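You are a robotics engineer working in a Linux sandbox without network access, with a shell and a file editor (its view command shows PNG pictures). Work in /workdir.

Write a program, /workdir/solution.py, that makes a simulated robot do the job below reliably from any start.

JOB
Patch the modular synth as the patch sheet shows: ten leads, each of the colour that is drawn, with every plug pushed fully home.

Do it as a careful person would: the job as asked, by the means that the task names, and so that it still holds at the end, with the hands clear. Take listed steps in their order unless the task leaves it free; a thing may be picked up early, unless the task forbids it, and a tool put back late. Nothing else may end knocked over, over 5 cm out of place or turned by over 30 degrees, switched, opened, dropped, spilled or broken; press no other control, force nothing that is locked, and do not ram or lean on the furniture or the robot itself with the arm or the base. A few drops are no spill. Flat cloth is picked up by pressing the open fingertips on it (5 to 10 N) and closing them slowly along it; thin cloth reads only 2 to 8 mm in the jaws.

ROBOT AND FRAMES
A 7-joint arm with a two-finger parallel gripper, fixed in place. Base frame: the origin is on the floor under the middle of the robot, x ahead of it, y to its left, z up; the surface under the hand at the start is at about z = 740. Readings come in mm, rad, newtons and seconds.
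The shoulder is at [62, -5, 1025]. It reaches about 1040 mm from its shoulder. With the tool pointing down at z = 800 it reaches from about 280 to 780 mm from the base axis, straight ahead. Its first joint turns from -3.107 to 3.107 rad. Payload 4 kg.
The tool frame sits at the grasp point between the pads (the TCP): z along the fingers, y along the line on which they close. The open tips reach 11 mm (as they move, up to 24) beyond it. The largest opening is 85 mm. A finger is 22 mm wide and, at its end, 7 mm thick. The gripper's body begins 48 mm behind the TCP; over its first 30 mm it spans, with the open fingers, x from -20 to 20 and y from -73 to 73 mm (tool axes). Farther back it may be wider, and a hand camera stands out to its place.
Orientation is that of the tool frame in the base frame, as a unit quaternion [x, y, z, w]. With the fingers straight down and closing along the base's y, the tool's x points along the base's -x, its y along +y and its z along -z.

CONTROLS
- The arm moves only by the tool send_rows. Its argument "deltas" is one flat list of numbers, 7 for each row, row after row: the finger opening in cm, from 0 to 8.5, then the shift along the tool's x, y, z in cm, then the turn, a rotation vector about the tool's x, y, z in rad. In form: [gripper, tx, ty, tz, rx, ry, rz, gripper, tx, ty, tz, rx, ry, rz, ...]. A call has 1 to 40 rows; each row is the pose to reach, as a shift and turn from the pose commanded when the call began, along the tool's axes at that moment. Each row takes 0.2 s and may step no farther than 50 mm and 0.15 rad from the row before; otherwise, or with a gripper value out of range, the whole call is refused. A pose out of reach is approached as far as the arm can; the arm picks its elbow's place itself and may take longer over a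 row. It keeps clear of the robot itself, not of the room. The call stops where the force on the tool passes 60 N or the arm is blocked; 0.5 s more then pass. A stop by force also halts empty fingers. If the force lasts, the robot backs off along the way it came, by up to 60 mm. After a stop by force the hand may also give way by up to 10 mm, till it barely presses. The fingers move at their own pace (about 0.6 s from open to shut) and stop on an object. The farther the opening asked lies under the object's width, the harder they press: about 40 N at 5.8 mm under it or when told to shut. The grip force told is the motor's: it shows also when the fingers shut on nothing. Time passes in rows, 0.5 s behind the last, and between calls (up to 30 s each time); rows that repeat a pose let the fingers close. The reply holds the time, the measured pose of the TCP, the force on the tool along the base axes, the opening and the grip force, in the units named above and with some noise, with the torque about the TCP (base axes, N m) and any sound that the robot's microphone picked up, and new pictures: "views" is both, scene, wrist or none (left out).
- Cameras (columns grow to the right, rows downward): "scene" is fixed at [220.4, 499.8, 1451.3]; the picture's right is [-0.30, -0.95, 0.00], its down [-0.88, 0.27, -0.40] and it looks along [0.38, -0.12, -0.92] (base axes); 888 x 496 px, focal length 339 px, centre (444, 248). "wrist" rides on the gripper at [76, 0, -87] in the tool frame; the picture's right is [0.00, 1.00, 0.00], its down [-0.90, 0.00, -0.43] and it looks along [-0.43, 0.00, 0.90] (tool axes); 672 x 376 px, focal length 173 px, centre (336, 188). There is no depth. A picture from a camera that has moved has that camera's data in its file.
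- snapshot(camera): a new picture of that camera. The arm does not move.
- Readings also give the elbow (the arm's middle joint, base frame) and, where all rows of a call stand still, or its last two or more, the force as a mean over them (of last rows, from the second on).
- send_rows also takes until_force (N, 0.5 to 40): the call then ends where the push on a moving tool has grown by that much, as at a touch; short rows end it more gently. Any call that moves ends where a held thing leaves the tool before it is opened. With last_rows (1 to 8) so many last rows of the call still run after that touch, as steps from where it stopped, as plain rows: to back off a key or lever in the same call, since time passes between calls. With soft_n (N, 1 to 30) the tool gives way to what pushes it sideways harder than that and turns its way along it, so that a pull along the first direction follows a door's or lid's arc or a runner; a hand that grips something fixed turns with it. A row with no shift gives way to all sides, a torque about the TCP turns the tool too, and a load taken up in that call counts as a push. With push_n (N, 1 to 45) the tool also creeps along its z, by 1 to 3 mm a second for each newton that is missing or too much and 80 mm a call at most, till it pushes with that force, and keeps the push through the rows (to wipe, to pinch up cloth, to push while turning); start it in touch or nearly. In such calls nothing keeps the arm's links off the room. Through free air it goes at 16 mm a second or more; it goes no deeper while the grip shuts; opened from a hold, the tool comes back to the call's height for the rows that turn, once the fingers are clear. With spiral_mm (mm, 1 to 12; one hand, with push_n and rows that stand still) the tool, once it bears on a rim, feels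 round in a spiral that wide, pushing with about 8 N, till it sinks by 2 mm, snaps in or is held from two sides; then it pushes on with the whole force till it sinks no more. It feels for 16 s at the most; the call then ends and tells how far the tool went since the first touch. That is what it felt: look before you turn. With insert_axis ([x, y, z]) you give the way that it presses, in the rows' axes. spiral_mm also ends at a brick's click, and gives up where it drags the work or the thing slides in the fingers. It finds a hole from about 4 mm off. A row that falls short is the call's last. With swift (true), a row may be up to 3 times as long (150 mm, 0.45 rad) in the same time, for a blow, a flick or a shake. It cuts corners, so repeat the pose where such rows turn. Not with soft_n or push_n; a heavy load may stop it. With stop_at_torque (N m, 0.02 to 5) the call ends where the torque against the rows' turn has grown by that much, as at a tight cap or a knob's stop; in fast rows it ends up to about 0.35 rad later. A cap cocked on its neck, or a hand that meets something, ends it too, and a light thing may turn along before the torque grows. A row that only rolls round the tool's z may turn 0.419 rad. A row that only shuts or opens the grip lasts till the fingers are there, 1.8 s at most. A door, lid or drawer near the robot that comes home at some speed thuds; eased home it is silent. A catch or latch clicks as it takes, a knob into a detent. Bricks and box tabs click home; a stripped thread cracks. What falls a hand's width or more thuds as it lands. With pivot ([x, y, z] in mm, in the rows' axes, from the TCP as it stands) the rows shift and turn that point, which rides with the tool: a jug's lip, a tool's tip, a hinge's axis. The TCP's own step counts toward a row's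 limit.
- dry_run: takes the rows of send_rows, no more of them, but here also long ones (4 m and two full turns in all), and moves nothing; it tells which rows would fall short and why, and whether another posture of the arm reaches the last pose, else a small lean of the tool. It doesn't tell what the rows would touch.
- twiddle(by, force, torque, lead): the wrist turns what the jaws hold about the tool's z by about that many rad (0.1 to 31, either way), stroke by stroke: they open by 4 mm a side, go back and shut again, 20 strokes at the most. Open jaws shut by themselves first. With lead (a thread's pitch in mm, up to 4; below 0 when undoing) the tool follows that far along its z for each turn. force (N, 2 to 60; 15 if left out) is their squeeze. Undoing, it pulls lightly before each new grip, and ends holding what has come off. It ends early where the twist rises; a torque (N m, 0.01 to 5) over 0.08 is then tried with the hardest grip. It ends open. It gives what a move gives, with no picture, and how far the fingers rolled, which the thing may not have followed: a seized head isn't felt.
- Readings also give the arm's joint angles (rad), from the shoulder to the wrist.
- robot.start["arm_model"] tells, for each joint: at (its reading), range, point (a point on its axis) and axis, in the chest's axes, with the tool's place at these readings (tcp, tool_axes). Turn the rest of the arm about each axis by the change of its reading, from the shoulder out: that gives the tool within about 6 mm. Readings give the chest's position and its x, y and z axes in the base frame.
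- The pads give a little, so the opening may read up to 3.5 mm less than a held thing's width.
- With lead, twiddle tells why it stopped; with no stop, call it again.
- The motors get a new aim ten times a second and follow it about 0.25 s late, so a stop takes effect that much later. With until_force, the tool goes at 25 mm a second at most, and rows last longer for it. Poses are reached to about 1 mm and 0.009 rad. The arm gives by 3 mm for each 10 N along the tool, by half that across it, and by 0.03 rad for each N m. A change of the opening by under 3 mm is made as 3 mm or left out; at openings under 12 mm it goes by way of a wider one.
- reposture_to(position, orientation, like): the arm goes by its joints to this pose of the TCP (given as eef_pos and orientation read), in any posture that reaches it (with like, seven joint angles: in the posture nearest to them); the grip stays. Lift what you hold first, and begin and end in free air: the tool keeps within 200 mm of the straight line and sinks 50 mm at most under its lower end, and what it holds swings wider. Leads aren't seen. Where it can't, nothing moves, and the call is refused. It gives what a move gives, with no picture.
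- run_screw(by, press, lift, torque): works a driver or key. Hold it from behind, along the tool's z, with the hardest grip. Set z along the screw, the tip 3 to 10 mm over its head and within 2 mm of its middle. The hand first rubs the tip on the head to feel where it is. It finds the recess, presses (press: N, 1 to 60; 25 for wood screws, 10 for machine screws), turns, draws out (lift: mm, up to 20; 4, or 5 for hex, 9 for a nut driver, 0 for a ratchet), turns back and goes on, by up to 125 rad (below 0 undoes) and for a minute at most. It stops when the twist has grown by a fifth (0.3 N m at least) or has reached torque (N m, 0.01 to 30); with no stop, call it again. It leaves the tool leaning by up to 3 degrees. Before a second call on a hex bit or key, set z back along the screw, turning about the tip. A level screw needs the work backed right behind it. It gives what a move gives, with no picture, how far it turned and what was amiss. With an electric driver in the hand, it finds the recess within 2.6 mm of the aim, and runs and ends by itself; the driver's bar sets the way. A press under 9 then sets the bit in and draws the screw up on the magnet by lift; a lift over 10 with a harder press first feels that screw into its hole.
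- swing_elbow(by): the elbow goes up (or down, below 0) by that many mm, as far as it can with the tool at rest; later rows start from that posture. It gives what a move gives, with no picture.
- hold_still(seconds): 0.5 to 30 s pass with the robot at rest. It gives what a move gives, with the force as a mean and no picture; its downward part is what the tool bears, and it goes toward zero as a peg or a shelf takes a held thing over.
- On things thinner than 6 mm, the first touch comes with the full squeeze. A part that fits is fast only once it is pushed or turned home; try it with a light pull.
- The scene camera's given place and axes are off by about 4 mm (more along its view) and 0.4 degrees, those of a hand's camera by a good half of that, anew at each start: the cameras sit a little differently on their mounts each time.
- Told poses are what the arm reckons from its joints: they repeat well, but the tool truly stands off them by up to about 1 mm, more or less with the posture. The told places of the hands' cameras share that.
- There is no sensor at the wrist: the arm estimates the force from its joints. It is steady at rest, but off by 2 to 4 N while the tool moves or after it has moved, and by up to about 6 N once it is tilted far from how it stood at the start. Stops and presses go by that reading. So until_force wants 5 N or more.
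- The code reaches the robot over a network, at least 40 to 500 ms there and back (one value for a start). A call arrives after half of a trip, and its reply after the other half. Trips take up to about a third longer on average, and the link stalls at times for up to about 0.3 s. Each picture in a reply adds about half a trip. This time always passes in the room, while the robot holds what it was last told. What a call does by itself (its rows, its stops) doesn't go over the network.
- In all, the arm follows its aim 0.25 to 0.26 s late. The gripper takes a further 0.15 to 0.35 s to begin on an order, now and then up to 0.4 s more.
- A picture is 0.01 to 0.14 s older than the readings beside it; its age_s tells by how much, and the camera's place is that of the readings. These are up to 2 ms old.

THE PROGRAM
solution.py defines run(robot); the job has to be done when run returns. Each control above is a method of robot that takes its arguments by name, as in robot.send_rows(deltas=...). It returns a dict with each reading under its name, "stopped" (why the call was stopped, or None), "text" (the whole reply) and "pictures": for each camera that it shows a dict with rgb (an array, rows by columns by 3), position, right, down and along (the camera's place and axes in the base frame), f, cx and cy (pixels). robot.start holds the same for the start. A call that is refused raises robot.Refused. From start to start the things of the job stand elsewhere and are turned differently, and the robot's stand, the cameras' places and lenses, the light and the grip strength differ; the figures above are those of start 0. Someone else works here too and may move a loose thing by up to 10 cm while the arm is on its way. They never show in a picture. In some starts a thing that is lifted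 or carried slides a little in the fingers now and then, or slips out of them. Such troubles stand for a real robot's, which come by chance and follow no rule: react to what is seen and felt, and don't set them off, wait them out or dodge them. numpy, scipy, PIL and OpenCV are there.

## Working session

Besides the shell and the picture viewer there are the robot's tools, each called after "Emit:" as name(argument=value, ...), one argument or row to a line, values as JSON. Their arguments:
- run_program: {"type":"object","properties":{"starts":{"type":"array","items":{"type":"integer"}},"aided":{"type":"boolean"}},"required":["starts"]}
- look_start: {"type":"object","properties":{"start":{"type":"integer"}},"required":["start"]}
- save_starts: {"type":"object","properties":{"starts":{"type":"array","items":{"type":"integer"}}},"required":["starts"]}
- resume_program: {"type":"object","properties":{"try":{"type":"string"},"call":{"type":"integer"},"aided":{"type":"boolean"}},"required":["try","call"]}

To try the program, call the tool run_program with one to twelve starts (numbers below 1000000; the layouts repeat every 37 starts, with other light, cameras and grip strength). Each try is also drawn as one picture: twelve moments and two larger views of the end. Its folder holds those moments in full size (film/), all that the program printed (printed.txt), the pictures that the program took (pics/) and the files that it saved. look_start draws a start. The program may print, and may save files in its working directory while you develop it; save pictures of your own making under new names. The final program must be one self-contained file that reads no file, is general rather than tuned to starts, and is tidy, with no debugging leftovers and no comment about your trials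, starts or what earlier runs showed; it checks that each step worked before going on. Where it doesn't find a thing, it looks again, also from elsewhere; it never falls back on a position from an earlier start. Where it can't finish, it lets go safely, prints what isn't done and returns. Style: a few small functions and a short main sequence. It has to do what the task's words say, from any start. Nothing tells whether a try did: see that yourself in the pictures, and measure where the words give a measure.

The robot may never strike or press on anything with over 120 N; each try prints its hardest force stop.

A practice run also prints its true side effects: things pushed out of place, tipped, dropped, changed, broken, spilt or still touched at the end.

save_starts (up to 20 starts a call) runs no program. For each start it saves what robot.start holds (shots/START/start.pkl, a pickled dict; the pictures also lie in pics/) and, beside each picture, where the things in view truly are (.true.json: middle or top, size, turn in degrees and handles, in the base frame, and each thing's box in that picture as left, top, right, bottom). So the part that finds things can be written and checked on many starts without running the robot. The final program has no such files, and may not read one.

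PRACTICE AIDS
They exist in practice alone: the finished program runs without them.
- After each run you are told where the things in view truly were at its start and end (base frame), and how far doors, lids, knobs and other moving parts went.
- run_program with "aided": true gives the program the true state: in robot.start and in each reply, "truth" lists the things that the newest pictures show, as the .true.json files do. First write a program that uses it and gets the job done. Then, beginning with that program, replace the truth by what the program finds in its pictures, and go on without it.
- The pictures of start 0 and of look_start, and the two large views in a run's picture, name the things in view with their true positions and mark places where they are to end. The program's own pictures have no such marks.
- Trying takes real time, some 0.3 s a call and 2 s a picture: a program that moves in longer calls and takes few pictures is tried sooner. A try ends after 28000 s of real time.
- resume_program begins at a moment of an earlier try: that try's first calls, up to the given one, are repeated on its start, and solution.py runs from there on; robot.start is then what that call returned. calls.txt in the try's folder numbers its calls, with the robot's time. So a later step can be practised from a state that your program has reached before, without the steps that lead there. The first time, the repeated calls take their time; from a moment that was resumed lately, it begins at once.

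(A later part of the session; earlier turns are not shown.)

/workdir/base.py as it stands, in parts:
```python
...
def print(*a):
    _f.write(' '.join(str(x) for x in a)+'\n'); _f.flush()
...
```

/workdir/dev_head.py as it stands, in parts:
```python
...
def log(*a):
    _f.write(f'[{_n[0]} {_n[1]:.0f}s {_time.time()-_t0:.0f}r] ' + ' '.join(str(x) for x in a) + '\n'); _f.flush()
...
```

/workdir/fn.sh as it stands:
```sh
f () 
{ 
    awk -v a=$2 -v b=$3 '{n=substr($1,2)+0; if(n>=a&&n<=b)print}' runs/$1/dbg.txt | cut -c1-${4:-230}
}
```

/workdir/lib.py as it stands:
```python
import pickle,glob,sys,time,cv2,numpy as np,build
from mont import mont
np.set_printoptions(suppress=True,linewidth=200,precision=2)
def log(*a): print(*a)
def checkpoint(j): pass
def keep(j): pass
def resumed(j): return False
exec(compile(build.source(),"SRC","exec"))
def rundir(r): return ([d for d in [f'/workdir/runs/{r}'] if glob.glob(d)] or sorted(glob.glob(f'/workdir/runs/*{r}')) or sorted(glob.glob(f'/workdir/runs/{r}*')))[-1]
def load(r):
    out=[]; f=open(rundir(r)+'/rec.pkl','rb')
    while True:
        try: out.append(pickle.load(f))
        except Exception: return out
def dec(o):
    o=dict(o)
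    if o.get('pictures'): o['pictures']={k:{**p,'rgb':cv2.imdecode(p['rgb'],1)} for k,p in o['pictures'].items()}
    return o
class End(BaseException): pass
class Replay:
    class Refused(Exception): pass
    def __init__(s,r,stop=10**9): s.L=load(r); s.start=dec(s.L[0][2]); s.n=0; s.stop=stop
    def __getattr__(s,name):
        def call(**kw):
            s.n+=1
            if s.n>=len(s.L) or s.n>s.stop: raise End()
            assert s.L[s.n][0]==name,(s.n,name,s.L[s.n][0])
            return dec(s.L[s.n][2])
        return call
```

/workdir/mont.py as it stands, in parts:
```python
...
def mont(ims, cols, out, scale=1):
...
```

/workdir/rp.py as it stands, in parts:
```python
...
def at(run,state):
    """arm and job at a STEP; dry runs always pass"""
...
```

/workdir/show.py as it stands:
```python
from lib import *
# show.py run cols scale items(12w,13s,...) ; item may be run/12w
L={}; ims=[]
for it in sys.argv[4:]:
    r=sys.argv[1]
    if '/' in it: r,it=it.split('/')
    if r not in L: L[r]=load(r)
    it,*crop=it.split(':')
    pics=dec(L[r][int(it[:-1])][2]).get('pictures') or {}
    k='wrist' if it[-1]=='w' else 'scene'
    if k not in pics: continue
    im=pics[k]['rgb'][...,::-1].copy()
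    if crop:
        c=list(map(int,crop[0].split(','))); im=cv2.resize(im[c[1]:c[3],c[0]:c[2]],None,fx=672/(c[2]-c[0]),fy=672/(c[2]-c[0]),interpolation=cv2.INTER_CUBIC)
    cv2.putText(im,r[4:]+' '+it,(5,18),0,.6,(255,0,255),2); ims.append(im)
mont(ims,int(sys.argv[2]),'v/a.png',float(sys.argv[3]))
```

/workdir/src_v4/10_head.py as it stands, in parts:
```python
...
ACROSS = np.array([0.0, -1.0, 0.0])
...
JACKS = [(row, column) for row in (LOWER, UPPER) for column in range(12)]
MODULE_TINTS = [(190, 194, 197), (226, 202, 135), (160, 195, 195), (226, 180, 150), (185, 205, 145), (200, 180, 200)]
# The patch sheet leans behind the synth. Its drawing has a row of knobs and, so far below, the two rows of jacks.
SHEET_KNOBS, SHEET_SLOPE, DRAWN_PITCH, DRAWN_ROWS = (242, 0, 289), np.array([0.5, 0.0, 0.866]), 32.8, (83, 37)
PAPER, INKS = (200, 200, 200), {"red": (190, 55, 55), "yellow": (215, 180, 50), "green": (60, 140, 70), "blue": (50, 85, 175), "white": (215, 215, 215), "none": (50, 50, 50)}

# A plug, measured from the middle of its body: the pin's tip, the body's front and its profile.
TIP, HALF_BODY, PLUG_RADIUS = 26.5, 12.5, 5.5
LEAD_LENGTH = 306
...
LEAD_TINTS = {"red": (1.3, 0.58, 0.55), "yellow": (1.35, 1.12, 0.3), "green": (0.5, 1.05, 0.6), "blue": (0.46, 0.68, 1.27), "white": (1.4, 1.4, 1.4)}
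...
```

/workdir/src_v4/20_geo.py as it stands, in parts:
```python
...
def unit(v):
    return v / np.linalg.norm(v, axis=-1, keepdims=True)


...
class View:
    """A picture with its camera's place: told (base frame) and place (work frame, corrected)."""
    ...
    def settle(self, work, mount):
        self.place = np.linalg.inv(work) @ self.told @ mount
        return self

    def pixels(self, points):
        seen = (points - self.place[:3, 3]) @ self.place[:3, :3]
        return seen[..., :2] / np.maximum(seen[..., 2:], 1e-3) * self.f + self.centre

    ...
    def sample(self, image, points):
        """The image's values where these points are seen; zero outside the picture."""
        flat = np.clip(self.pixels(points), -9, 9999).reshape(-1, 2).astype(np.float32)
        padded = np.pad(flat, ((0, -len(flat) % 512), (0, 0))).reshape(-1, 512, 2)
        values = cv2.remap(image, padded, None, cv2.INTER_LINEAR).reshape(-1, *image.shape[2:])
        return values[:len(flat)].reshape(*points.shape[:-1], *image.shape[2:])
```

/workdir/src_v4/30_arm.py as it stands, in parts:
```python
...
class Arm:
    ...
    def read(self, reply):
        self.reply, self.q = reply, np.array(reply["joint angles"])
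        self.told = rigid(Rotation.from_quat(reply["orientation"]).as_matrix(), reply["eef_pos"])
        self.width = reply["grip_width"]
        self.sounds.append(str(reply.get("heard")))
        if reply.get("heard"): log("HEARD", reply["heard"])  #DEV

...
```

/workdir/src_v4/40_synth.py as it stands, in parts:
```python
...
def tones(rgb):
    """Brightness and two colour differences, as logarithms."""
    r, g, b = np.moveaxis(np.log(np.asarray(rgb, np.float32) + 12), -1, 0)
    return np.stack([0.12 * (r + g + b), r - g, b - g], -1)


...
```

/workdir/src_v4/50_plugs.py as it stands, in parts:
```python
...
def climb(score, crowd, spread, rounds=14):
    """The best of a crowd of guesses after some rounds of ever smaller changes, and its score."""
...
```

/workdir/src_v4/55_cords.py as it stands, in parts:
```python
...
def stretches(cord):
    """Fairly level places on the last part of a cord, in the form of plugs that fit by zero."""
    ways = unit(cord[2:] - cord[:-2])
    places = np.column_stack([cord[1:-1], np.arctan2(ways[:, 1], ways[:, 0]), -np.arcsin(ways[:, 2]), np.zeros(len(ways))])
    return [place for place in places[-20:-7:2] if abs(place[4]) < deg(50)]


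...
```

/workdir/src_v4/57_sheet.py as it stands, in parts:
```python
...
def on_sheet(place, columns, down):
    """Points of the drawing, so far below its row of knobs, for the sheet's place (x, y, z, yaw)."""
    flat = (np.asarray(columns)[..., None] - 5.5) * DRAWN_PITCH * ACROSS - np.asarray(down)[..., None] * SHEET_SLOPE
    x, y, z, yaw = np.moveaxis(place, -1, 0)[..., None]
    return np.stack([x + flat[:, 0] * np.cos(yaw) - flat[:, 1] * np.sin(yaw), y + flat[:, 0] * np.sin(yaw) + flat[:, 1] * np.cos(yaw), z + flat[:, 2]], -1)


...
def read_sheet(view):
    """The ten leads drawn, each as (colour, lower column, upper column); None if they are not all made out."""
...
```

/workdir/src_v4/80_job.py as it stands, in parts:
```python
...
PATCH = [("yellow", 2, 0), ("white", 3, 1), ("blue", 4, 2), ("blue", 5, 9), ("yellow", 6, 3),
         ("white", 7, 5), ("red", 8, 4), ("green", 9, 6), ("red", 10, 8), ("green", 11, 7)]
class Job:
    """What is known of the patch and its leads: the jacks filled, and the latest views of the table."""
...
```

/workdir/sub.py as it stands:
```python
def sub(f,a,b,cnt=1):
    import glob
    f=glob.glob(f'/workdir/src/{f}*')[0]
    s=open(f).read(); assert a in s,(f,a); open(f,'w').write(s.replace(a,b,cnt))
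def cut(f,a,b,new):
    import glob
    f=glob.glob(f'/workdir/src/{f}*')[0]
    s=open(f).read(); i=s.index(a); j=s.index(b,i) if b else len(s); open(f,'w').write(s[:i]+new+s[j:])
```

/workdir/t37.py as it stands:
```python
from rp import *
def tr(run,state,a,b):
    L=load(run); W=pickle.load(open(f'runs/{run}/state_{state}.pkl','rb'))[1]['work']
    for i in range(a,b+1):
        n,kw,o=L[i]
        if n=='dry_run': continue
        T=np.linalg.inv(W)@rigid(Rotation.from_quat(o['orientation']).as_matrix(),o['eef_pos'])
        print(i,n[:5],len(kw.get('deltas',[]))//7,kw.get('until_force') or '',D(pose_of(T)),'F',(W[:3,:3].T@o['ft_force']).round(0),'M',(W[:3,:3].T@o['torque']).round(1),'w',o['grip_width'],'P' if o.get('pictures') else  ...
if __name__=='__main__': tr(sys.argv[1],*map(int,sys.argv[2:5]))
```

```bash
cd /workdir && . ./fn.sh; f 020_start2 1079 1121 200 | grep -v -E "swing|fit |dry|joints allow" | cut -d' ' -f1,4- | sed 's/  */ /g' | cut -c1-180; python3 t37.py 020_start2 1104 1110 1122;  f 020_start12 1043 1080 200 | grep -v -E "swing|fit |dry|joints allow" | cut -d' ' -f1,4- | sed 's/  */ /g' | cut -c1-180; python3 t37.py 020_start12 1063 1070 1082; python3 show.py 020_start5 2 1 604w 617w 020_start2/1086w 020_start2/1110w  020_start2/1109w 020_start2/1111w  020_start12/1046w 020_start12/1047w 020_start12/1048w
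```

```text
[1079 STEP red (1, 8) [ 1.35 0.77 0.21 1.01 -0.1 1.24 -0.41]
[1079 loose red [ -32.35 -123.29 57.79 1.11 0.41] [-41.86 -30.89 46.2 1.63 0.3 ]
[1079 end [ -10.95 -139.71 64.93]
[1085 stretch [ -91.42 -133.65 114.49 0.2 0.45 0. ] [ -93.58 -134.42 115.06 0.16 0.42] 0.82
[1086 grasp [ 0. 12.] 0 0 
[1088 lowered False [ 0.86 0.69 -0.54] [-0.4 -1.42 1.9 ]
[1091 TROUBLE the fingers closed to 2.0 mm, not on one plug
[1104 STEP red (1, 8) [ 1.32 0.77 0.14 1.01 -0.04 1.24 -0.45]
[1104 loose red [ -31.44 -122.35 51.87 1.23 0.4 ] [-46.77 -21.18 49.98 2.93 0.33]
[1104 end [ -10.8 -139.78 63.91]
[1111 stretch [ -89.69 -132.82 113.49 0.12 0.41 0. ] [ -91.78 -133.54 113.79 0.12 0.46] 0.83
[1112 grasp [ 0. 12.] 0 0 
[1114 lowered False [ 1.06 1.15 -0.27] [ 0.46 -1.83 0.4 ]
[1116 TROUBLE the move fell short (stopped in row 2: the force on the tool changed by as much as was asked; the commanded pose now lies on the row's line, as far along as the tool 
[1119 HEARD pop
[1120 WRIGGLE
1110 send_ 7  [ -80. -100.  187.    7.  -23.  -11.] F [ 1. -0. -2.] M [-0.2  0.4  0.1] w 22.0 P  
1111 send_ 3  [ -76. -132.  193.    7.    0.  -12.] F [ 0. -1.  1.] M [-0.1  0.   0.2] w 22.0   
1113 send_ 3  [ -88. -133.  140.    7.    0.  -14.] F [ 1. -2. -1.] M [0.1 0.2 0.1] w 22.0   
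1114 send_ 6 6 [ -88. -132.  126.    7.    0.  -14.] F [ 0. -2.  0.] M [0.1 0.1 0.1] w 22.0   
1115 send_ 2  [ -88. -132.  126.    7.    0.  -14.] F [ 1. -2.  0.] M [0.1 0.1 0.1] w 2.5   
1116 send_ 3 9 [ -87. -132.  135.    7.    0.  -14.] F [ 3. -3. -2.] M [ 0.2 -0.  -0. ] w 2.5   stopped in row 2: the force on the tool changed by as much a
1119 send_ 12 9 [-100. -115.  120.   19.   -0.  -10.] F [-0. -2.  0.] M [0.1 0.1 0. ] w 2.5  pop stopped in row 3: the force on the tool changed by as much a
1120 send_ 1  [-100. -115.  121.   19.   -0.  -10.] F [ 0. -2.  0.] M [0.2 0.2 0. ] w 22.5   
1121 send_ 12 9 [-105. -117.  106.  -16.  -11.  -24.] F [-1. -1.  1.] M [-0.  -0.2  0.1] w 10.5   
1122 send_ 2 9 [-106. -118.  102.  -26.  -13.  -28.] F [-2. -2. -1.] M [-0.  -0.2  0.1] w 10.5   
[1043 STEP blue (1, 9) [ 0.42 0.4 -0.19 1.69 0.18 0.95 -0.67]
[1043 loose blue
[1043 end [ 11.54 -127.6 20.86]
[1050 stretch [ -0.73 -102. 72.74 -0.4 0.73 0. ] [ -6.87 -100.52 75.62 -0.56 1.44] 0.8
[1050 TROUBLE no way to take the lead
[1063 STEP blue (1, 9) [ 0.22 0.43 -0.47 1.68 0.34 0.98 -0.81]
[1063 loose blue
[1063 end [ 6.1 -128.31 24.9 ]
[1070 stretch [-45.34 -90.46 91.31 -0.46 0.32 0. ] [-49.49 -88.75 90.04 -0.48 0.31] 0.79
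[1071 grasp [ 0. 12.] 36 0 
[1073 lowered False [ 0.15 0. -0.15] [ 0.09 -0.8 0.1 ]
[1075 TROUBLE the move fell short (stopped in row 2: the force on the tool changed by as much as was asked; the commanded pose now lies on the row's line, as far along as the tool 
[1078 HEARD pop
[1080 lowered False [-0.25 1.31 1.96] [-0.06 2.7 3.3 ]
1070 send_ 3  [-38. -93. 172. -26.  -0.  -6.] F [ 0. -0. -1.] M [-0.1  0.2 -0.1] w 22.0   
1072 send_ 3 9 [-49. -89. 116. -27.   0.  -6.] F [-0. -1.  1.] M [-0.   0.  -0.1] w 22.0   
1073 send_ 6 6 [-49. -89. 102. -27.   0.  -5.] F [ 0. -1.  0.] M [ 0.1  0.1 -0.1] w 22.0   
1074 send_ 2  [-49. -89. 102. -27.   0.  -5.] F [-0. -1.  0.] M [ 0.1  0.1 -0.1] w 2.8   
1075 send_ 3 9 [-47. -90. 109. -27.   0.  -6.] F [ 3. -3. -5.] M [ 0.1 -0.1 -0.1] w 3.2   stopped in row 2: the force on the tool changed by as much a
1078 send_ 12 9 [ -90. -205.  131. -105.    0.    6.] F [-1.  1. -0.] M [ 0.1 -0.   0. ] w 2.8  pop 
1079 send_ 3 9 [ -90. -206.   42. -105.    0.   12.] F [1. 2. 1.] M [ 0.   0.2 -0.1] w 2.8   
1080 send_ 6 6 [ -89. -205.   28. -105.    0.   12.] F [-0.  3.  3.] M [ 0.1 -0.2  0.1] w 2.8   
1081 send_ 1  [ -90. -205.   27. -105.    0.   12.] F [-1.  1. -0.] M [-0.1 -0.   0.1] w 22.0   
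1082 send_ 3 9 [ -88. -200.   85. -105.    0.   12.] F [-0. -0.  1.] M [ 0.  -0.1 -0.1] w 22.0   
```

View /workdir/v/a.png

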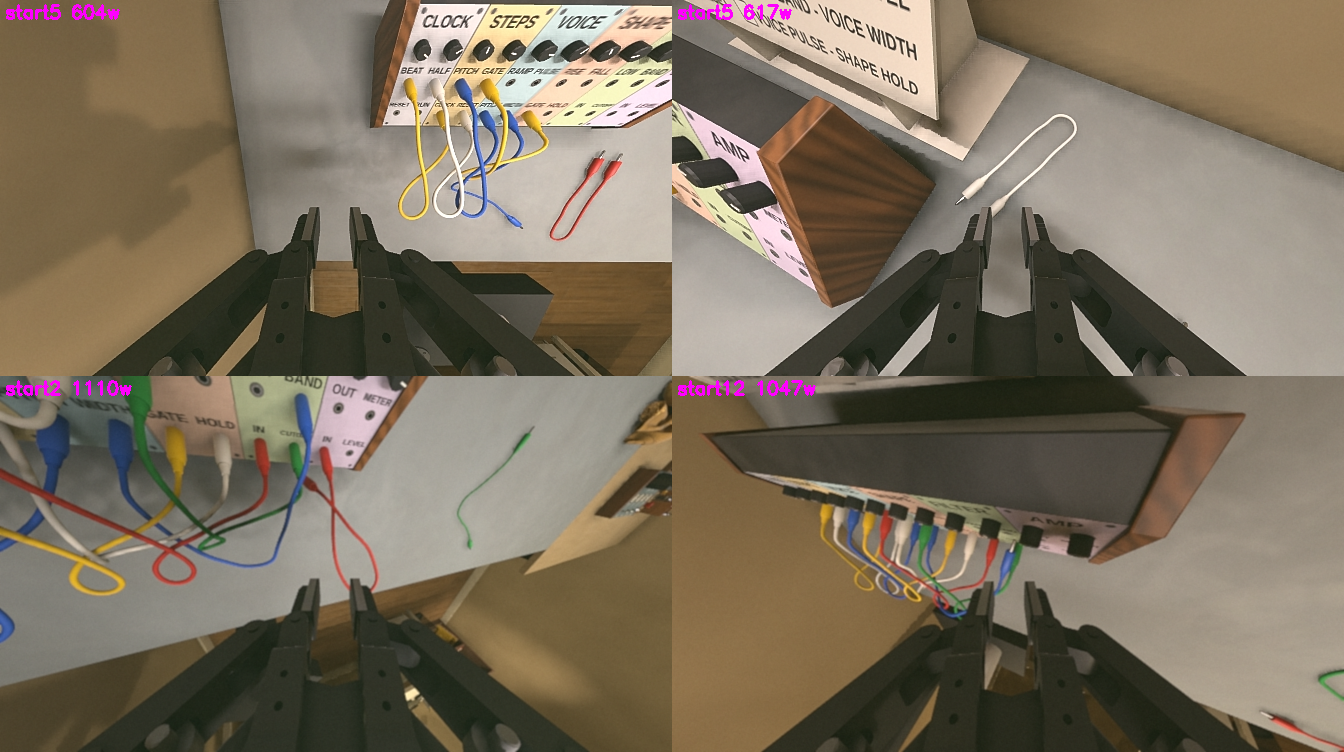

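```bash
cd /workdir && cat > t47.py <<'E'
from rp import *
lib.log=lambda *a:None
ims=[]
for run,st in (('020_start2',1104),('020_start12',1043)):
    arm,job,col,jack=at(run,st); c=job.cords[job.mates[jack]]
    print(c[::3].round()); print(np.array(stretches(c)).round(1))
    for v in job.views[2:5] if job.views[0].place[1,3]>0 else job.views[1:4]:
        im=cv2.resize(v.rgb[...,::-1],None,fx=2,fy=2,interpolation=cv2.INTER_CUBIC); p=v.pixels(c)*2+.5
        for k,q in enumerate(p): cv2.circle(im,tuple(int(x) for x in q),1,(0,0,0) if k<len(c)-20 else (255,0,255),-1)
        m=p.mean(0).astype(int); x0=np.clip(m[0]-220,0,1344-440); y0=np.clip(m[1]-170,0,752-340); ims.append(im[y0:y0+340,x0:x0+440])
mont(ims,3,'v/a.png',1)
E
python3 t47.py
```

```text
[[ -17. -135.   68.]
 [ -30. -134.   81.]
 [ -44. -135.   92.]
 [ -55. -143.  103.]
 [ -67. -153.  111.]
 [ -78. -165.  119.]
 [ -92. -173.  127.]
 [-107. -177.  134.]
 [-123. -172.  141.]
 [-129. -156.  138.]
 [-120. -143.  129.]
 [-105. -136.  122.]
 [ -90. -133.  113.]
 [ -74. -133.  105.]
 [ -59. -134.   96.]
 [ -42. -136.   90.]
 [ -27. -135.   79.]
 [ -14. -136.   67.]]
[[-110.3 -138.1  124.5    0.4    0.4    0. ]
 [-100.3 -135.   118.7    0.2    0.5    0. ]
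 [ -89.7 -132.8  113.5    0.1    0.4    0. ]
 [ -79.  -133.   108.2   -0.1    0.6    0. ]
 [ -69.  -133.1  101.6   -0.     0.5    0. ]
 [ -58.5 -134.4   95.9   -0.2    0.5    0. ]
 [ -47.5 -136.    91.4   -0.1    0.3    0. ]]
[[ -17.   15.   68.]
 [ -30.   15.   81.]
 [ -46.   14.   89.]
 [ -62.    9.   93.]
 [ -77.    2.   99.]
 [ -81.  -11.  110.]
 [ -80.  -24.  122.]
 [ -74.  -40.  127.]
 [ -68.  -56.  123.]
 [ -62.  -68.  111.]
 [ -62.  -78.   97.]
 [ -49.  -89.   90.]
 [ -34.  -95.   85.]
 [ -17.  -97.   80.]
 [  -1. -102.   73.]
 [   7. -109.   58.]
 [   9. -118.   43.]
 [  11. -125.   26.]]
[[ -54.4  -86.1   92.3   -0.5    0.3    0. ]
 [ -44.3  -91.5   88.9   -0.4    0.3    0. ]
 [ -33.5  -94.7   84.9   -0.1    0.4    0. ]
 [ -22.3  -96.2   81.2   -0.2    0.3    0. ]
 [ -11.1  -99.    77.7   -0.3    0.3    0. ]
 [  -0.7 -102.    72.7   -0.4    0.7    0. ]]
```

View /workdir/v/a.png

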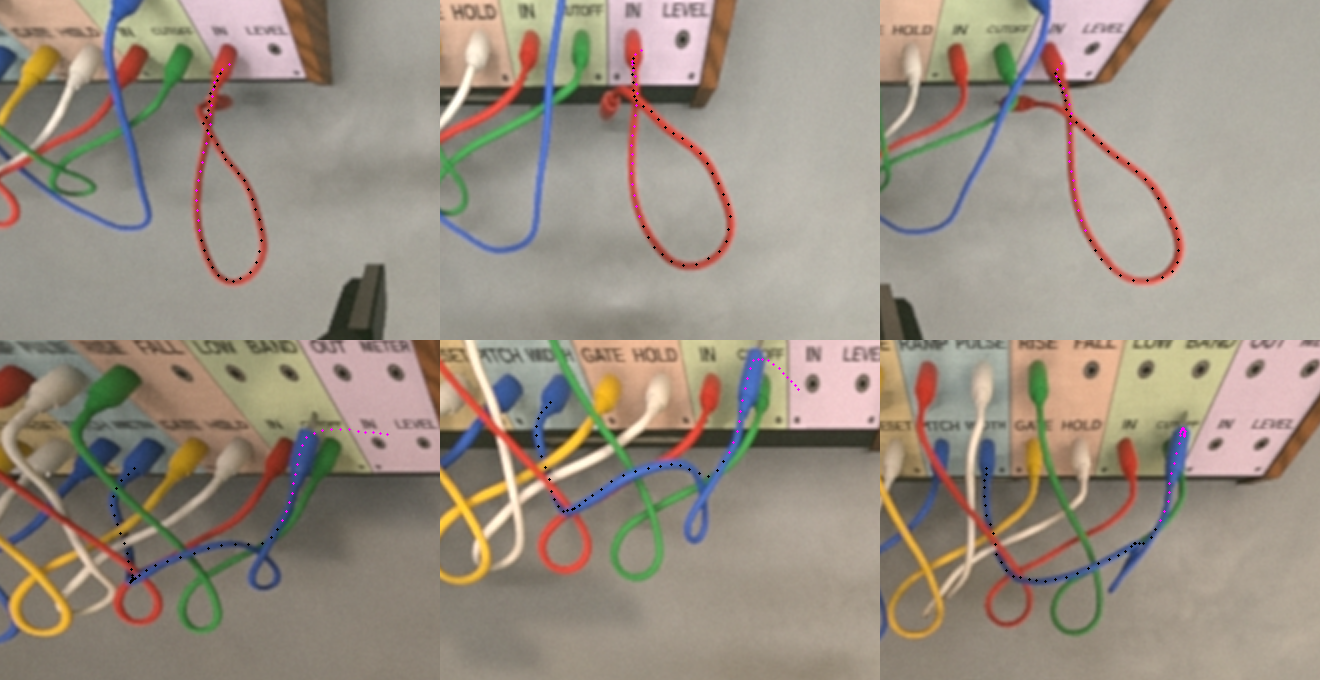

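```bash
cd /workdir && cat > t48.py <<'E'
from rp import *
import glob
lib.log=lambda *a:None
S={}
for run in sorted(glob.glob('runs/020*')):
    run=run[5:]; L=load(run); txt=open(f'runs/{run}/dbg.txt').read(); m=re.search(r'\[(\d+) .*SHEET (\d)',txt); n=int(m[1])
    st=sorted(int(re.findall(r'state_(\d+)',f)[0]) for f in glob.glob(f'runs/{run}/state_*.pkl'))[0]
    a=pickle.load(open(f'runs/{run}/state_{st}.pkl','rb'))[1]
    cs=[i for i in range(n+1) if L[i][2].get('pictures')][-int(m[2]):]
    S[run]=[(dec(L[i][2])['pictures']['wrist'],a['work'],a['mount'],a['grey']) for i in cs]; print(run,cs)
pickle.dump(S,open('sheets.pkl','wb'))
mont([v[1][0]['rgb'][...,::-1] for v in list(S.values())[:4]],2,'v/a.png',1)
E
python3 t48.py
```

```text
020_start10 [15, 17, 19]
020_start12 [15, 17, 19]
020_start2 [17, 19, 21]
020_start4 [15, 17, 19]
020_start5 [17, 19, 21]
020_start6 [17, 19, 21]
020_start7 [15, 17, 19]
020_start8 [17, 19, 21]
```

View /workdir/v/a.png

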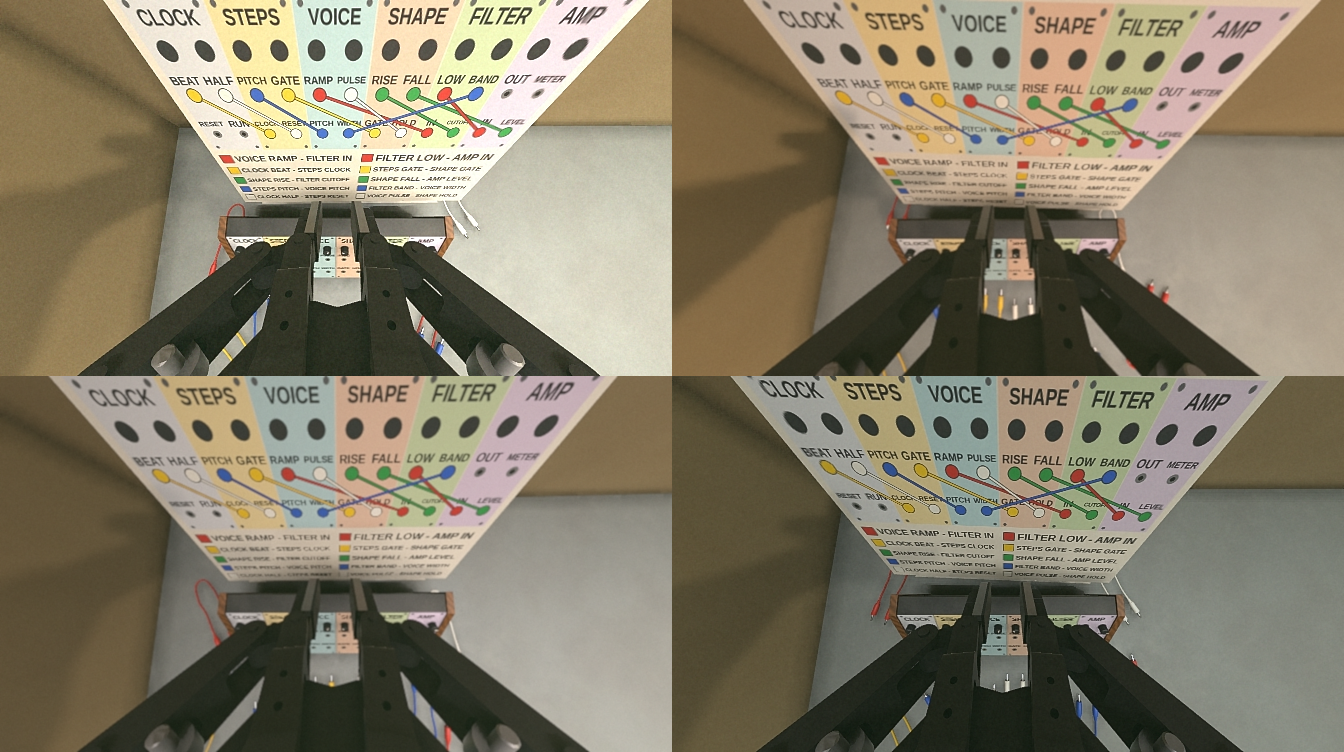

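```bash
cd /workdir && cat > t49.py <<'E'
from rp import *
lib.log=lambda *a:None
S=pickle.load(open('sheets.pkl','rb')); D_=[]; ims=[]
for run,vs in S.items():
    for k,(p,W,M,g) in enumerate(vs):
        v=View(p).settle(W,M); t=time.time(); r=read_sheet(v); pl,dots,drawn=read_sheet.dbg; D_.append(dots)
        print(run,k,pl,r==PATCH,r is None,round(time.time()-t,1))
        if k==1:
            im=cv2.resize(v.rgb[:220,80:600,::-1],None,fx=1.3,fy=1.3)
            for d in (0,*DRAWN_ROWS):
                for q in v.pixels(on_sheet(pl,np.arange(12),np.full(12,d))): cv2.circle(im,tuple(int(round(x)) for x in (q-(80,0))*1.3),1,(255,0,255),-1)
            ims.append(im)
mont(ims,2,'v/a.png',1)
job=Job(None,PATCH)
for c in list(LEAD_TINTS)+[None]:
    a=np.array([d[j] for d in D_ for j in JACKS if job.colours.get(j)==c]); print(c,np.median(a,0),a.std(0),tones(INKS[c or 'none'])-tones(PAPER))
E
python3 t49.py
```

```text
020_start10 0 [252.07   4.26 287.13   0.02] False True 0.2
020_start10 1 [255.08 -29.48 288.65  -0.  ] False True 0.1
020_start10 2 [249.79  33.43 290.21  -0.  ] False True 0.1
020_start12 0 [245.02  -9.73 288.63  -0.04] False True 0.1
020_start12 1 [243.73 -11.5  286.93  -0.04] False True 0.1
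020_start12 2 [244.12 -14.11 289.77  -0.04] False True 0.1
020_start2 0 [247.84   0.26 287.79  -0.  ] False True 0.1
020_start2 1 [247.24   0.26 291.31  -0.01] False True 0.1
020_start2 2 [245.52  29.75 287.8   -0.01] False True 0.1
020_start4 0 [254.59  10.31 290.08  -0.06] False True 0.1
020_start4 1 [252.79   6.66 289.03  -0.06] False True 0.1
020_start4 2 [256.77  40.34 291.96  -0.04] False True 0.1
020_start5 0 [266.     7.27 289.76  -0.04] False True 0.1
020_start5 1 [264.23   6.05 289.48  -0.03] False True 0.1
020_start5 2 [265.3   36.28 293.    -0.02] False True 0.1
020_start6 0 [255.96   9.59 287.     0.03] False True 0.1
020_start6 1 [258.54   8.41 292.22   0.01] False True 0.1
020_start6 2 [255.67  39.17 289.38   0.  ] False True 0.1
020_start7 0 [276.34 -15.46 289.58   0.02] False True 0.1
020_start7 1 [274.92 -16.38 287.55   0.01] False True 0.1
020_start7 2 [271.88  47.26 290.1    0.02] False True 0.1
020_start8 0 [271.78  29.96 291.87  -0.  ] False True 0.1
020_start8 1 [268.98  29.44 289.36  -0.01] False True 0.1
020_start8 2 [268.27  27.05 291.35  -0.02] False True 0.1
red [ 1.67  0.94 -0.19] [0.39 0.59 0.31] [-0.28  1.1   0.  ]
yellow [ 1.75  0.19 -1.1 ] [0.38 0.19 0.61] [-0.15  0.17 -1.13]
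green [ 1.67 -0.69 -0.61] [0.39 0.54 0.21] [-0.28 -0.75 -0.62]
blue [ 1.71 -0.34  0.47] [0.39 0.33 0.41] [-0.26 -0.45  0.66]
white [ 1.9   0.07 -0.11] [0.38 0.22 0.4 ] [0.02 0.   0.  ]
None [ 1.68  0.05 -0.08] [0.41 0.18 0.18] [-0.44  0.    0.  ]
```

View /workdir/v/a.png

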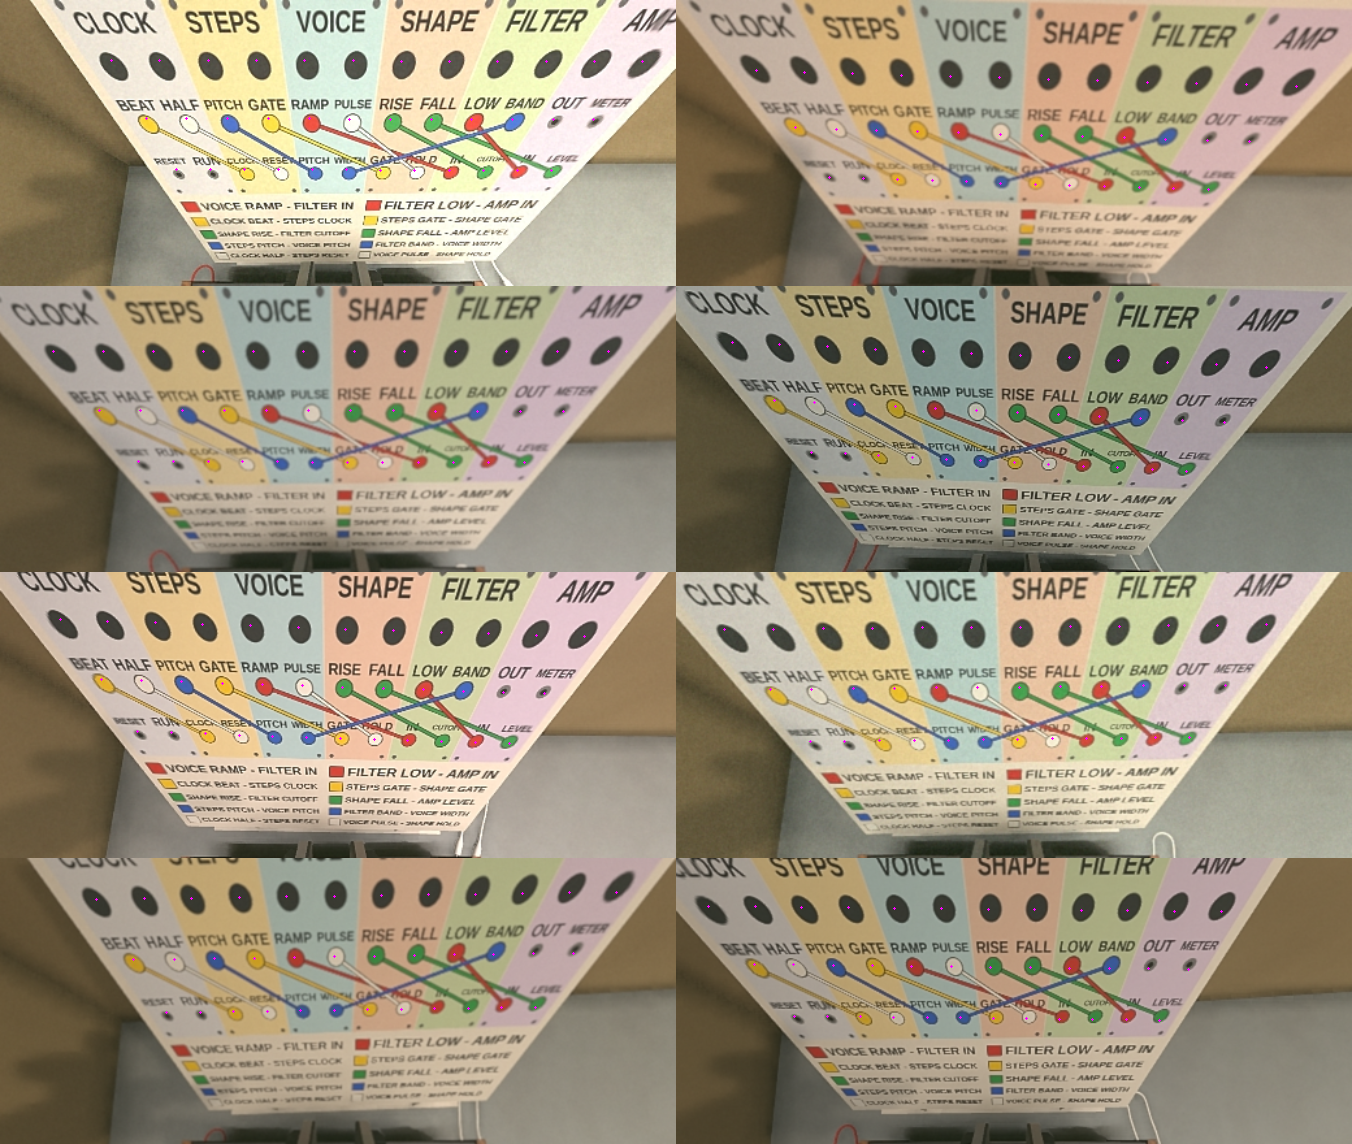

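```bash
cd /workdir && cat > src/57_sheet.py <<'E'
# ---------------------------------------------------------------- reading the patch sheet

def on_sheet(places, columns, down):
    """Points of the drawing, so far below its row of knobs, for places (x, y, yaw) of that row's middle."""
    back, left, up = (np.multiply.outer(columns - 5.5, DRAWN_PITCH * ACROSS) - np.multiply.outer(down, SHEET_SLOPE)).T
    x, y, yaw = np.moveaxis(places, -1, 0)[..., None]
    cos, sin = np.cos(yaw), np.sin(yaw)
    return np.stack(np.broadcast_arrays(x + back * cos - left * sin, y + back * sin + left * cos, SHEET_KNOBS[2] + up), -1)


def find_sheet(views):
    """The sheet's place at which twelve dark discs lie where the knobs are drawn, with the modules' tints between them."""
    columns, tints = np.arange(12), tones(MODULE_TINTS)[:, 1:]
    images = [cv2.GaussianBlur(tones(view.rgb), (0, 0), 4) for view in views]

    def score(places):
        total = 0
        for view, image in zip(views, images):
            discs, gaps = (view.sample(image, on_sheet(places, columns + shift, 0)) for shift in (0, 0.5))
            hues = gaps[:, ::2, 1:] - gaps[:, ::2, 1:].mean(1, keepdims=True)
            total = total + np.clip(gaps - discs, 0, 0.5)[:, :-1, 0].mean(1) + (hues * (tints - tints.mean(0))).sum((1, 2))
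        return total

    places = np.mgrid[-50:51:4, -60:61:3, -0.14:0.141:0.02].reshape(3, -1).T + (*SHEET_KNOBS[:2], 0)
    return climb(score, places, np.array([2, 2, 0.01]))[0]


def read_sheet(views, place):
    """The leads drawn, each as (colour, lower column, upper column); None if they are not all made out."""
    def tones_at(columns, down):
        return np.median([tones(view.sample(view.rgb, on_sheet(place, columns, down))) for view in views], 0)

    def drawn(lower, upper):
        line = tones_at(np.linspace(lower, upper, 40), np.linspace(*DRAWN_ROWS, 40))
        return np.exp(-(np.linalg.norm((line - line[0]) * (2, 1, 1), axis=1) / 0.3) ** 2).mean()

    paper = np.median(tones_at(np.linspace(0, 11, 40), PAPER_ROW), 0) - tones(PAPER)
    dots = np.array([tones_at(np.arange(12), down) for down in DRAWN_ROWS]) - paper
    inks = np.linalg.norm((dots[:, :, None] - tones([*INKS.values(), BARE_JACK])) * (2, 1, 1), axis=3).argmin(2)
    log("sheet", place, inks.ravel()); read_sheet.dbg = dots, drawn  #DEV
    patch = []
    for k, colour in enumerate(INKS):
        lowers, uppers = (np.flatnonzero(row == k).tolist() for row in inks)
        if len(lowers) != len(uppers) or len(lowers) > 5:
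            return None
        uppers = max(itertools.permutations(uppers), key=lambda order: sum(map(drawn, lowers, order)))
        patch += [(colour, lower, upper) for lower, upper in zip(lowers, uppers)]
    return sorted(patch, key=lambda lead: lead[1]) if len(patch) == LEADS else None


E
python3 - <<'E'
from sub import *
cut('10_','SHEET_KNOBS, SHEET','\n# A plug, m','''SHEET_KNOBS, SHEET_SLOPE, DRAWN_PITCH, DRAWN_ROWS, PAPER_ROW = (255, 0, 289), np.array([0.5, 0.0, 0.866]), 32.8, (84, 38), 113
INKS = {"red": (190, 60, 60), "yellow": (215, 180, 65), "green": (70, 145, 80), "blue": (65, 95, 175), "white": (205, 205, 205)}
LEADS, PAPER, BARE_JACK = 10, (200, 200, 200), (80, 80, 80)
''')
E
cat > t49.py <<'E'
from rp import *
lib.log=lambda *a:None
S=pickle.load(open('sheets.pkl','rb')); D_=[]; ims=[]
for run,vs in S.items():
    V=[View(p).settle(W,M) for p,W,M,g in vs]
    for sel in ([0,1,2],[0],[1],[2],[0,2]):
        vv=[V[k] for k in sel]; t=time.time(); pl=find_sheet(vv); r=read_sheet(vv,pl); dots,drawn=read_sheet.dbg
        mg=[round(drawn(a[1],a[2])+drawn(b[1],b[2])-drawn(a[1],b[2])-drawn(b[1],a[2]),2) for a,b in itertools.combinations(PATCH,2) if a[0]==b[0]]
        if len(sel)==3: D_.append(dots); P=pl
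        if len(sel)==3 or r!=PATCH: print(run,sel,pl,r==PATCH,r is None,np.array(mg),round(time.time()-t,1))
    v=V[1]; im=cv2.resize(v.rgb[:220,80:600,::-1],None,fx=1.3,fy=1.3)
    for d in (0,*DRAWN_ROWS,PAPER_ROW):
        for q in v.pixels(on_sheet(P,np.arange(12),d)): cv2.circle(im,tuple(int(round(x)) for x in (q-(80,0))*1.3),1,(255,0,255),-1)
    for d in (-60,190):
        for q in v.pixels(on_sheet(P,np.array([-0.9,11.9]),d)): cv2.circle(im,tuple(int(round(x)) for x in (q-(80,0))*1.3),3,(255,0,0),-1)
    ims.append(im)
mont(ims[:4],2,'v/a.png',1)
job=Job(None,PATCH)
for c in list(LEAD_TINTS)+[None]:
    a=np.array([d[j] for d in D_ for j in JACKS if job.colours.get(j)==c]); print(c,np.median(a,0),a.min(0),a.max(0),tones(INKS.get(c,BARE_JACK)))
E
python3 t49.py
```

```text
020_start10 [0, 1, 2] [253.4  -31.27   0.01] True False [0.12 0.46 0.36 0.33 0.28] 0.1
020_start12 [0, 1, 2] [245.59 -12.28  -0.03] True False [0.01 0.39 0.14 0.06 0.08] 0.1
020_start2 [0, 1, 2] [248.39  -1.73   0.01] True False [0.02 0.39 0.16 0.07 0.11] 0.1
020_start2 [0, 2] [248.79  -1.56   0.01] False False [-0.    0.24  0.14  0.04  0.08] 0.1
020_start4 [0, 1, 2] [254.17   6.84  -0.04] True False [0.02 0.5  0.38 0.25 0.25] 0.1
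020_start4 [0, 2] [254.69   6.87  -0.04] False False [-0.    0.1   0.27  0.03  0.05] 0.1
020_start5 [0, 1, 2] [265.23   5.26  -0.02] True False [0.03 0.57 0.41 0.33 0.32] 0.1
020_start6 [0, 1, 2] [259.07   7.38   0.02] True False [0.03 0.4  0.27 0.13 0.18] 0.1
020_start7 [0, 1, 2] [275.6  -17.53   0.03] True False [0.02 0.44 0.22 0.14 0.18] 0.1
020_start8 [0, 1, 2] [271.42  27.6    0.01] True False [0.02 0.52 0.39 0.28 0.26] 0.1
red [ 1.68  0.89 -0.06] [ 1.66  0.87 -0.09] [ 1.7   0.99 -0.04] [1.66 1.03 0.  ]
yellow [ 1.76  0.14 -1.12] [ 1.73  0.06 -1.17] [ 1.81  0.16 -0.91] [ 1.8   0.17 -0.91]
green [ 1.68 -0.78 -0.51] [ 1.66 -0.81 -0.54] [ 1.7  -0.69 -0.48] [ 1.68 -0.65 -0.53]
blue [ 1.71 -0.44  0.62] [ 1.68 -0.46  0.6 ] [ 1.73 -0.33  0.63] [ 1.71 -0.33  0.56]
white [ 1.94 -0.01  0.02] [ 1.92 -0.02  0.01] [1.97 0.   0.1 ] [1.94 0.   0.  ]
None [ 1.54 -0.05  0.01] [ 1.44 -0.09 -0.04] [1.62 0.07 0.04] [1.63 0.   0.  ]
```

View /workdir/v/a.png

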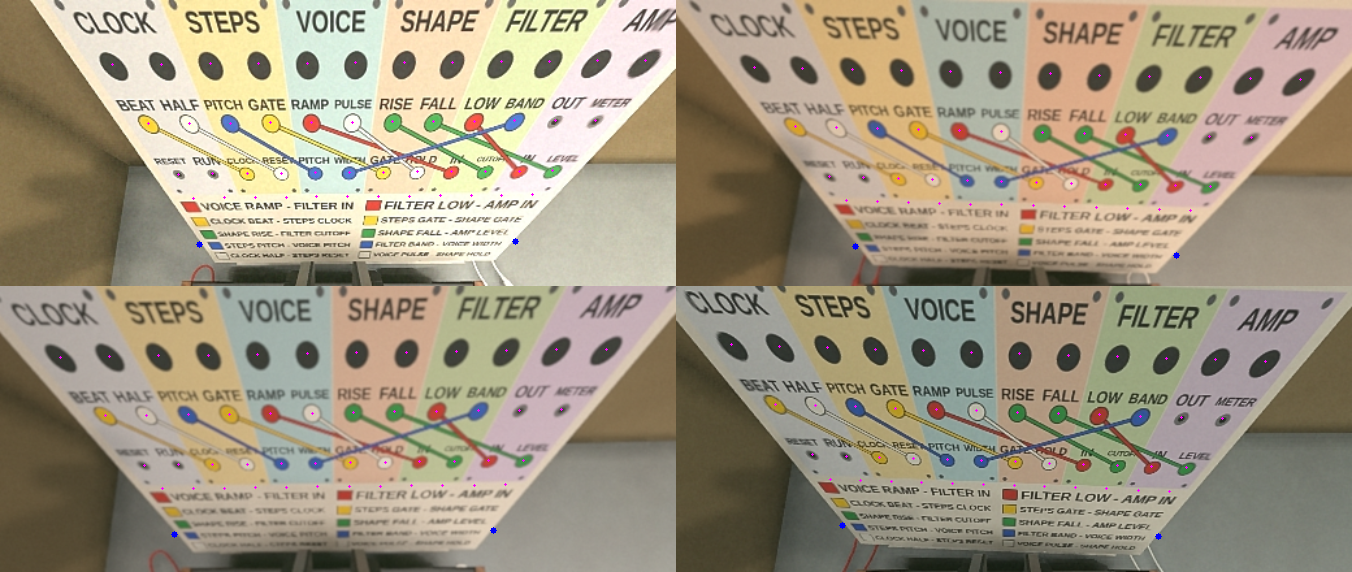

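```bash
cd /workdir && python3 - <<'E'
from sub import *
cut('57_','    def drawn(','    paper =','''    def drawn(lower, upper):
        start, end = np.array([lower * DRAWN_PITCH, DRAWN_ROWS[0]]), np.array([upper * DRAWN_PITCH, DRAWN_ROWS[1]])
        points, aside = np.linspace(start, end, 40)[5:-5], 4.5 * unit(end - start)[::-1] * (1, -1)
        left, line, right = (tones_at(across / DRAWN_PITCH, down) for side in (-1, 0, 1) for across, down in [(points + side * aside).T])
        return np.linalg.norm(np.median(2 * line - left - right, 0) * (3, 1, 1)) ** 0.5

''')
sub('10_','''"red": (190, 60, 60), "yellow": (215, 180, 65), "green": (70, 145, 80), "blue": (65, 95, 175)''','''"red": (190, 68, 65), "yellow": (205, 175, 50), "green": (62, 150, 85), "blue": (60, 98, 188)''')
sub('10_','(80, 80, 80)','(62, 62, 62)')
E
python3 t49.py; sed -i 's/if len(sel)==3 or r!=PATCH/if len(sel)==3 or r!=PATCH or min(mg)<0.2/' t49.py; python3 t49.py | grep -v "0, 1, 2" | head -30
```

```text
020_start10 [0, 1, 2] [253.4  -31.27   0.01] True False [1.71 0.97 1.32 1.85 0.94] 0.1
020_start12 [0, 1, 2] [245.59 -12.28  -0.03] True False [1.46 0.69 1.15 1.47 0.95] 0.1
020_start2 [0, 1, 2] [248.39  -1.73   0.01] True False [1.49 0.55 1.24 1.54 1.01] 0.1
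020_start4 [0, 1, 2] [254.17   6.84  -0.04] True False [1.7  0.88 1.32 1.74 0.93] 0.1
020_start5 [0, 1, 2] [265.23   5.26  -0.02] True False [1.76 1.09 1.57 1.53 0.85] 0.1
020_start6 [0, 1, 2] [259.07   7.38   0.02] True False [1.6  0.75 1.39 1.63 0.92] 0.1
020_start7 [0, 1, 2] [275.6  -17.53   0.03] True False [1.59 0.63 1.36 1.57 0.99] 0.1
020_start8 [0, 1, 2] [271.42  27.6    0.01] True False [1.6  0.85 1.45 1.64 0.93] 0.1
red [ 1.68  0.89 -0.06] [ 1.66  0.87 -0.09] [ 1.7   0.99 -0.04] [ 1.68  0.93 -0.04]
yellow [ 1.76  0.14 -1.12] [ 1.73  0.06 -1.17] [ 1.81  0.16 -0.91] [ 1.77  0.15 -1.1 ]
green [ 1.68 -0.78 -0.51] [ 1.66 -0.81 -0.54] [ 1.7  -0.69 -0.48] [ 1.68 -0.78 -0.51]
blue [ 1.71 -0.44  0.62] [ 1.68 -0.46  0.6 ] [ 1.73 -0.33  0.63] [ 1.71 -0.42  0.6 ]
white [ 1.94 -0.01  0.02] [ 1.92 -0.02  0.01] [1.97 0.   0.1 ] [1.94 0.   0.  ]
None [ 1.54 -0.05  0.01] [ 1.44 -0.09 -0.04] [1.62 0.07 0.04] [1.55 0.   0.  ]
red [ 1.68  0.89 -0.06] [ 1.66  0.87 -0.09] [ 1.7   0.99 -0.04] [ 1.68  0.93 -0.04]
yellow [ 1.76  0.14 -1.12] [ 1.73  0.06 -1.17] [ 1.81  0.16 -0.91] [ 1.77  0.15 -1.1 ]
green [ 1.68 -0.78 -0.51] [ 1.66 -0.81 -0.54] [ 1.7  -0.69 -0.48] [ 1.68 -0.78 -0.51]
blue [ 1.71 -0.44  0.62] [ 1.68 -0.46  0.6 ] [ 1.73 -0.33  0.63] [ 1.71 -0.42  0.6 ]
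white [ 1.94 -0.01  0.02] [ 1.92 -0.02  0.01] [1.97 0.   0.1 ] [1.94 0.   0.  ]
None [ 1.54 -0.05  0.01] [ 1.44 -0.09 -0.04] [1.62 0.07 0.04] [1.55 0.   0.  ]
```

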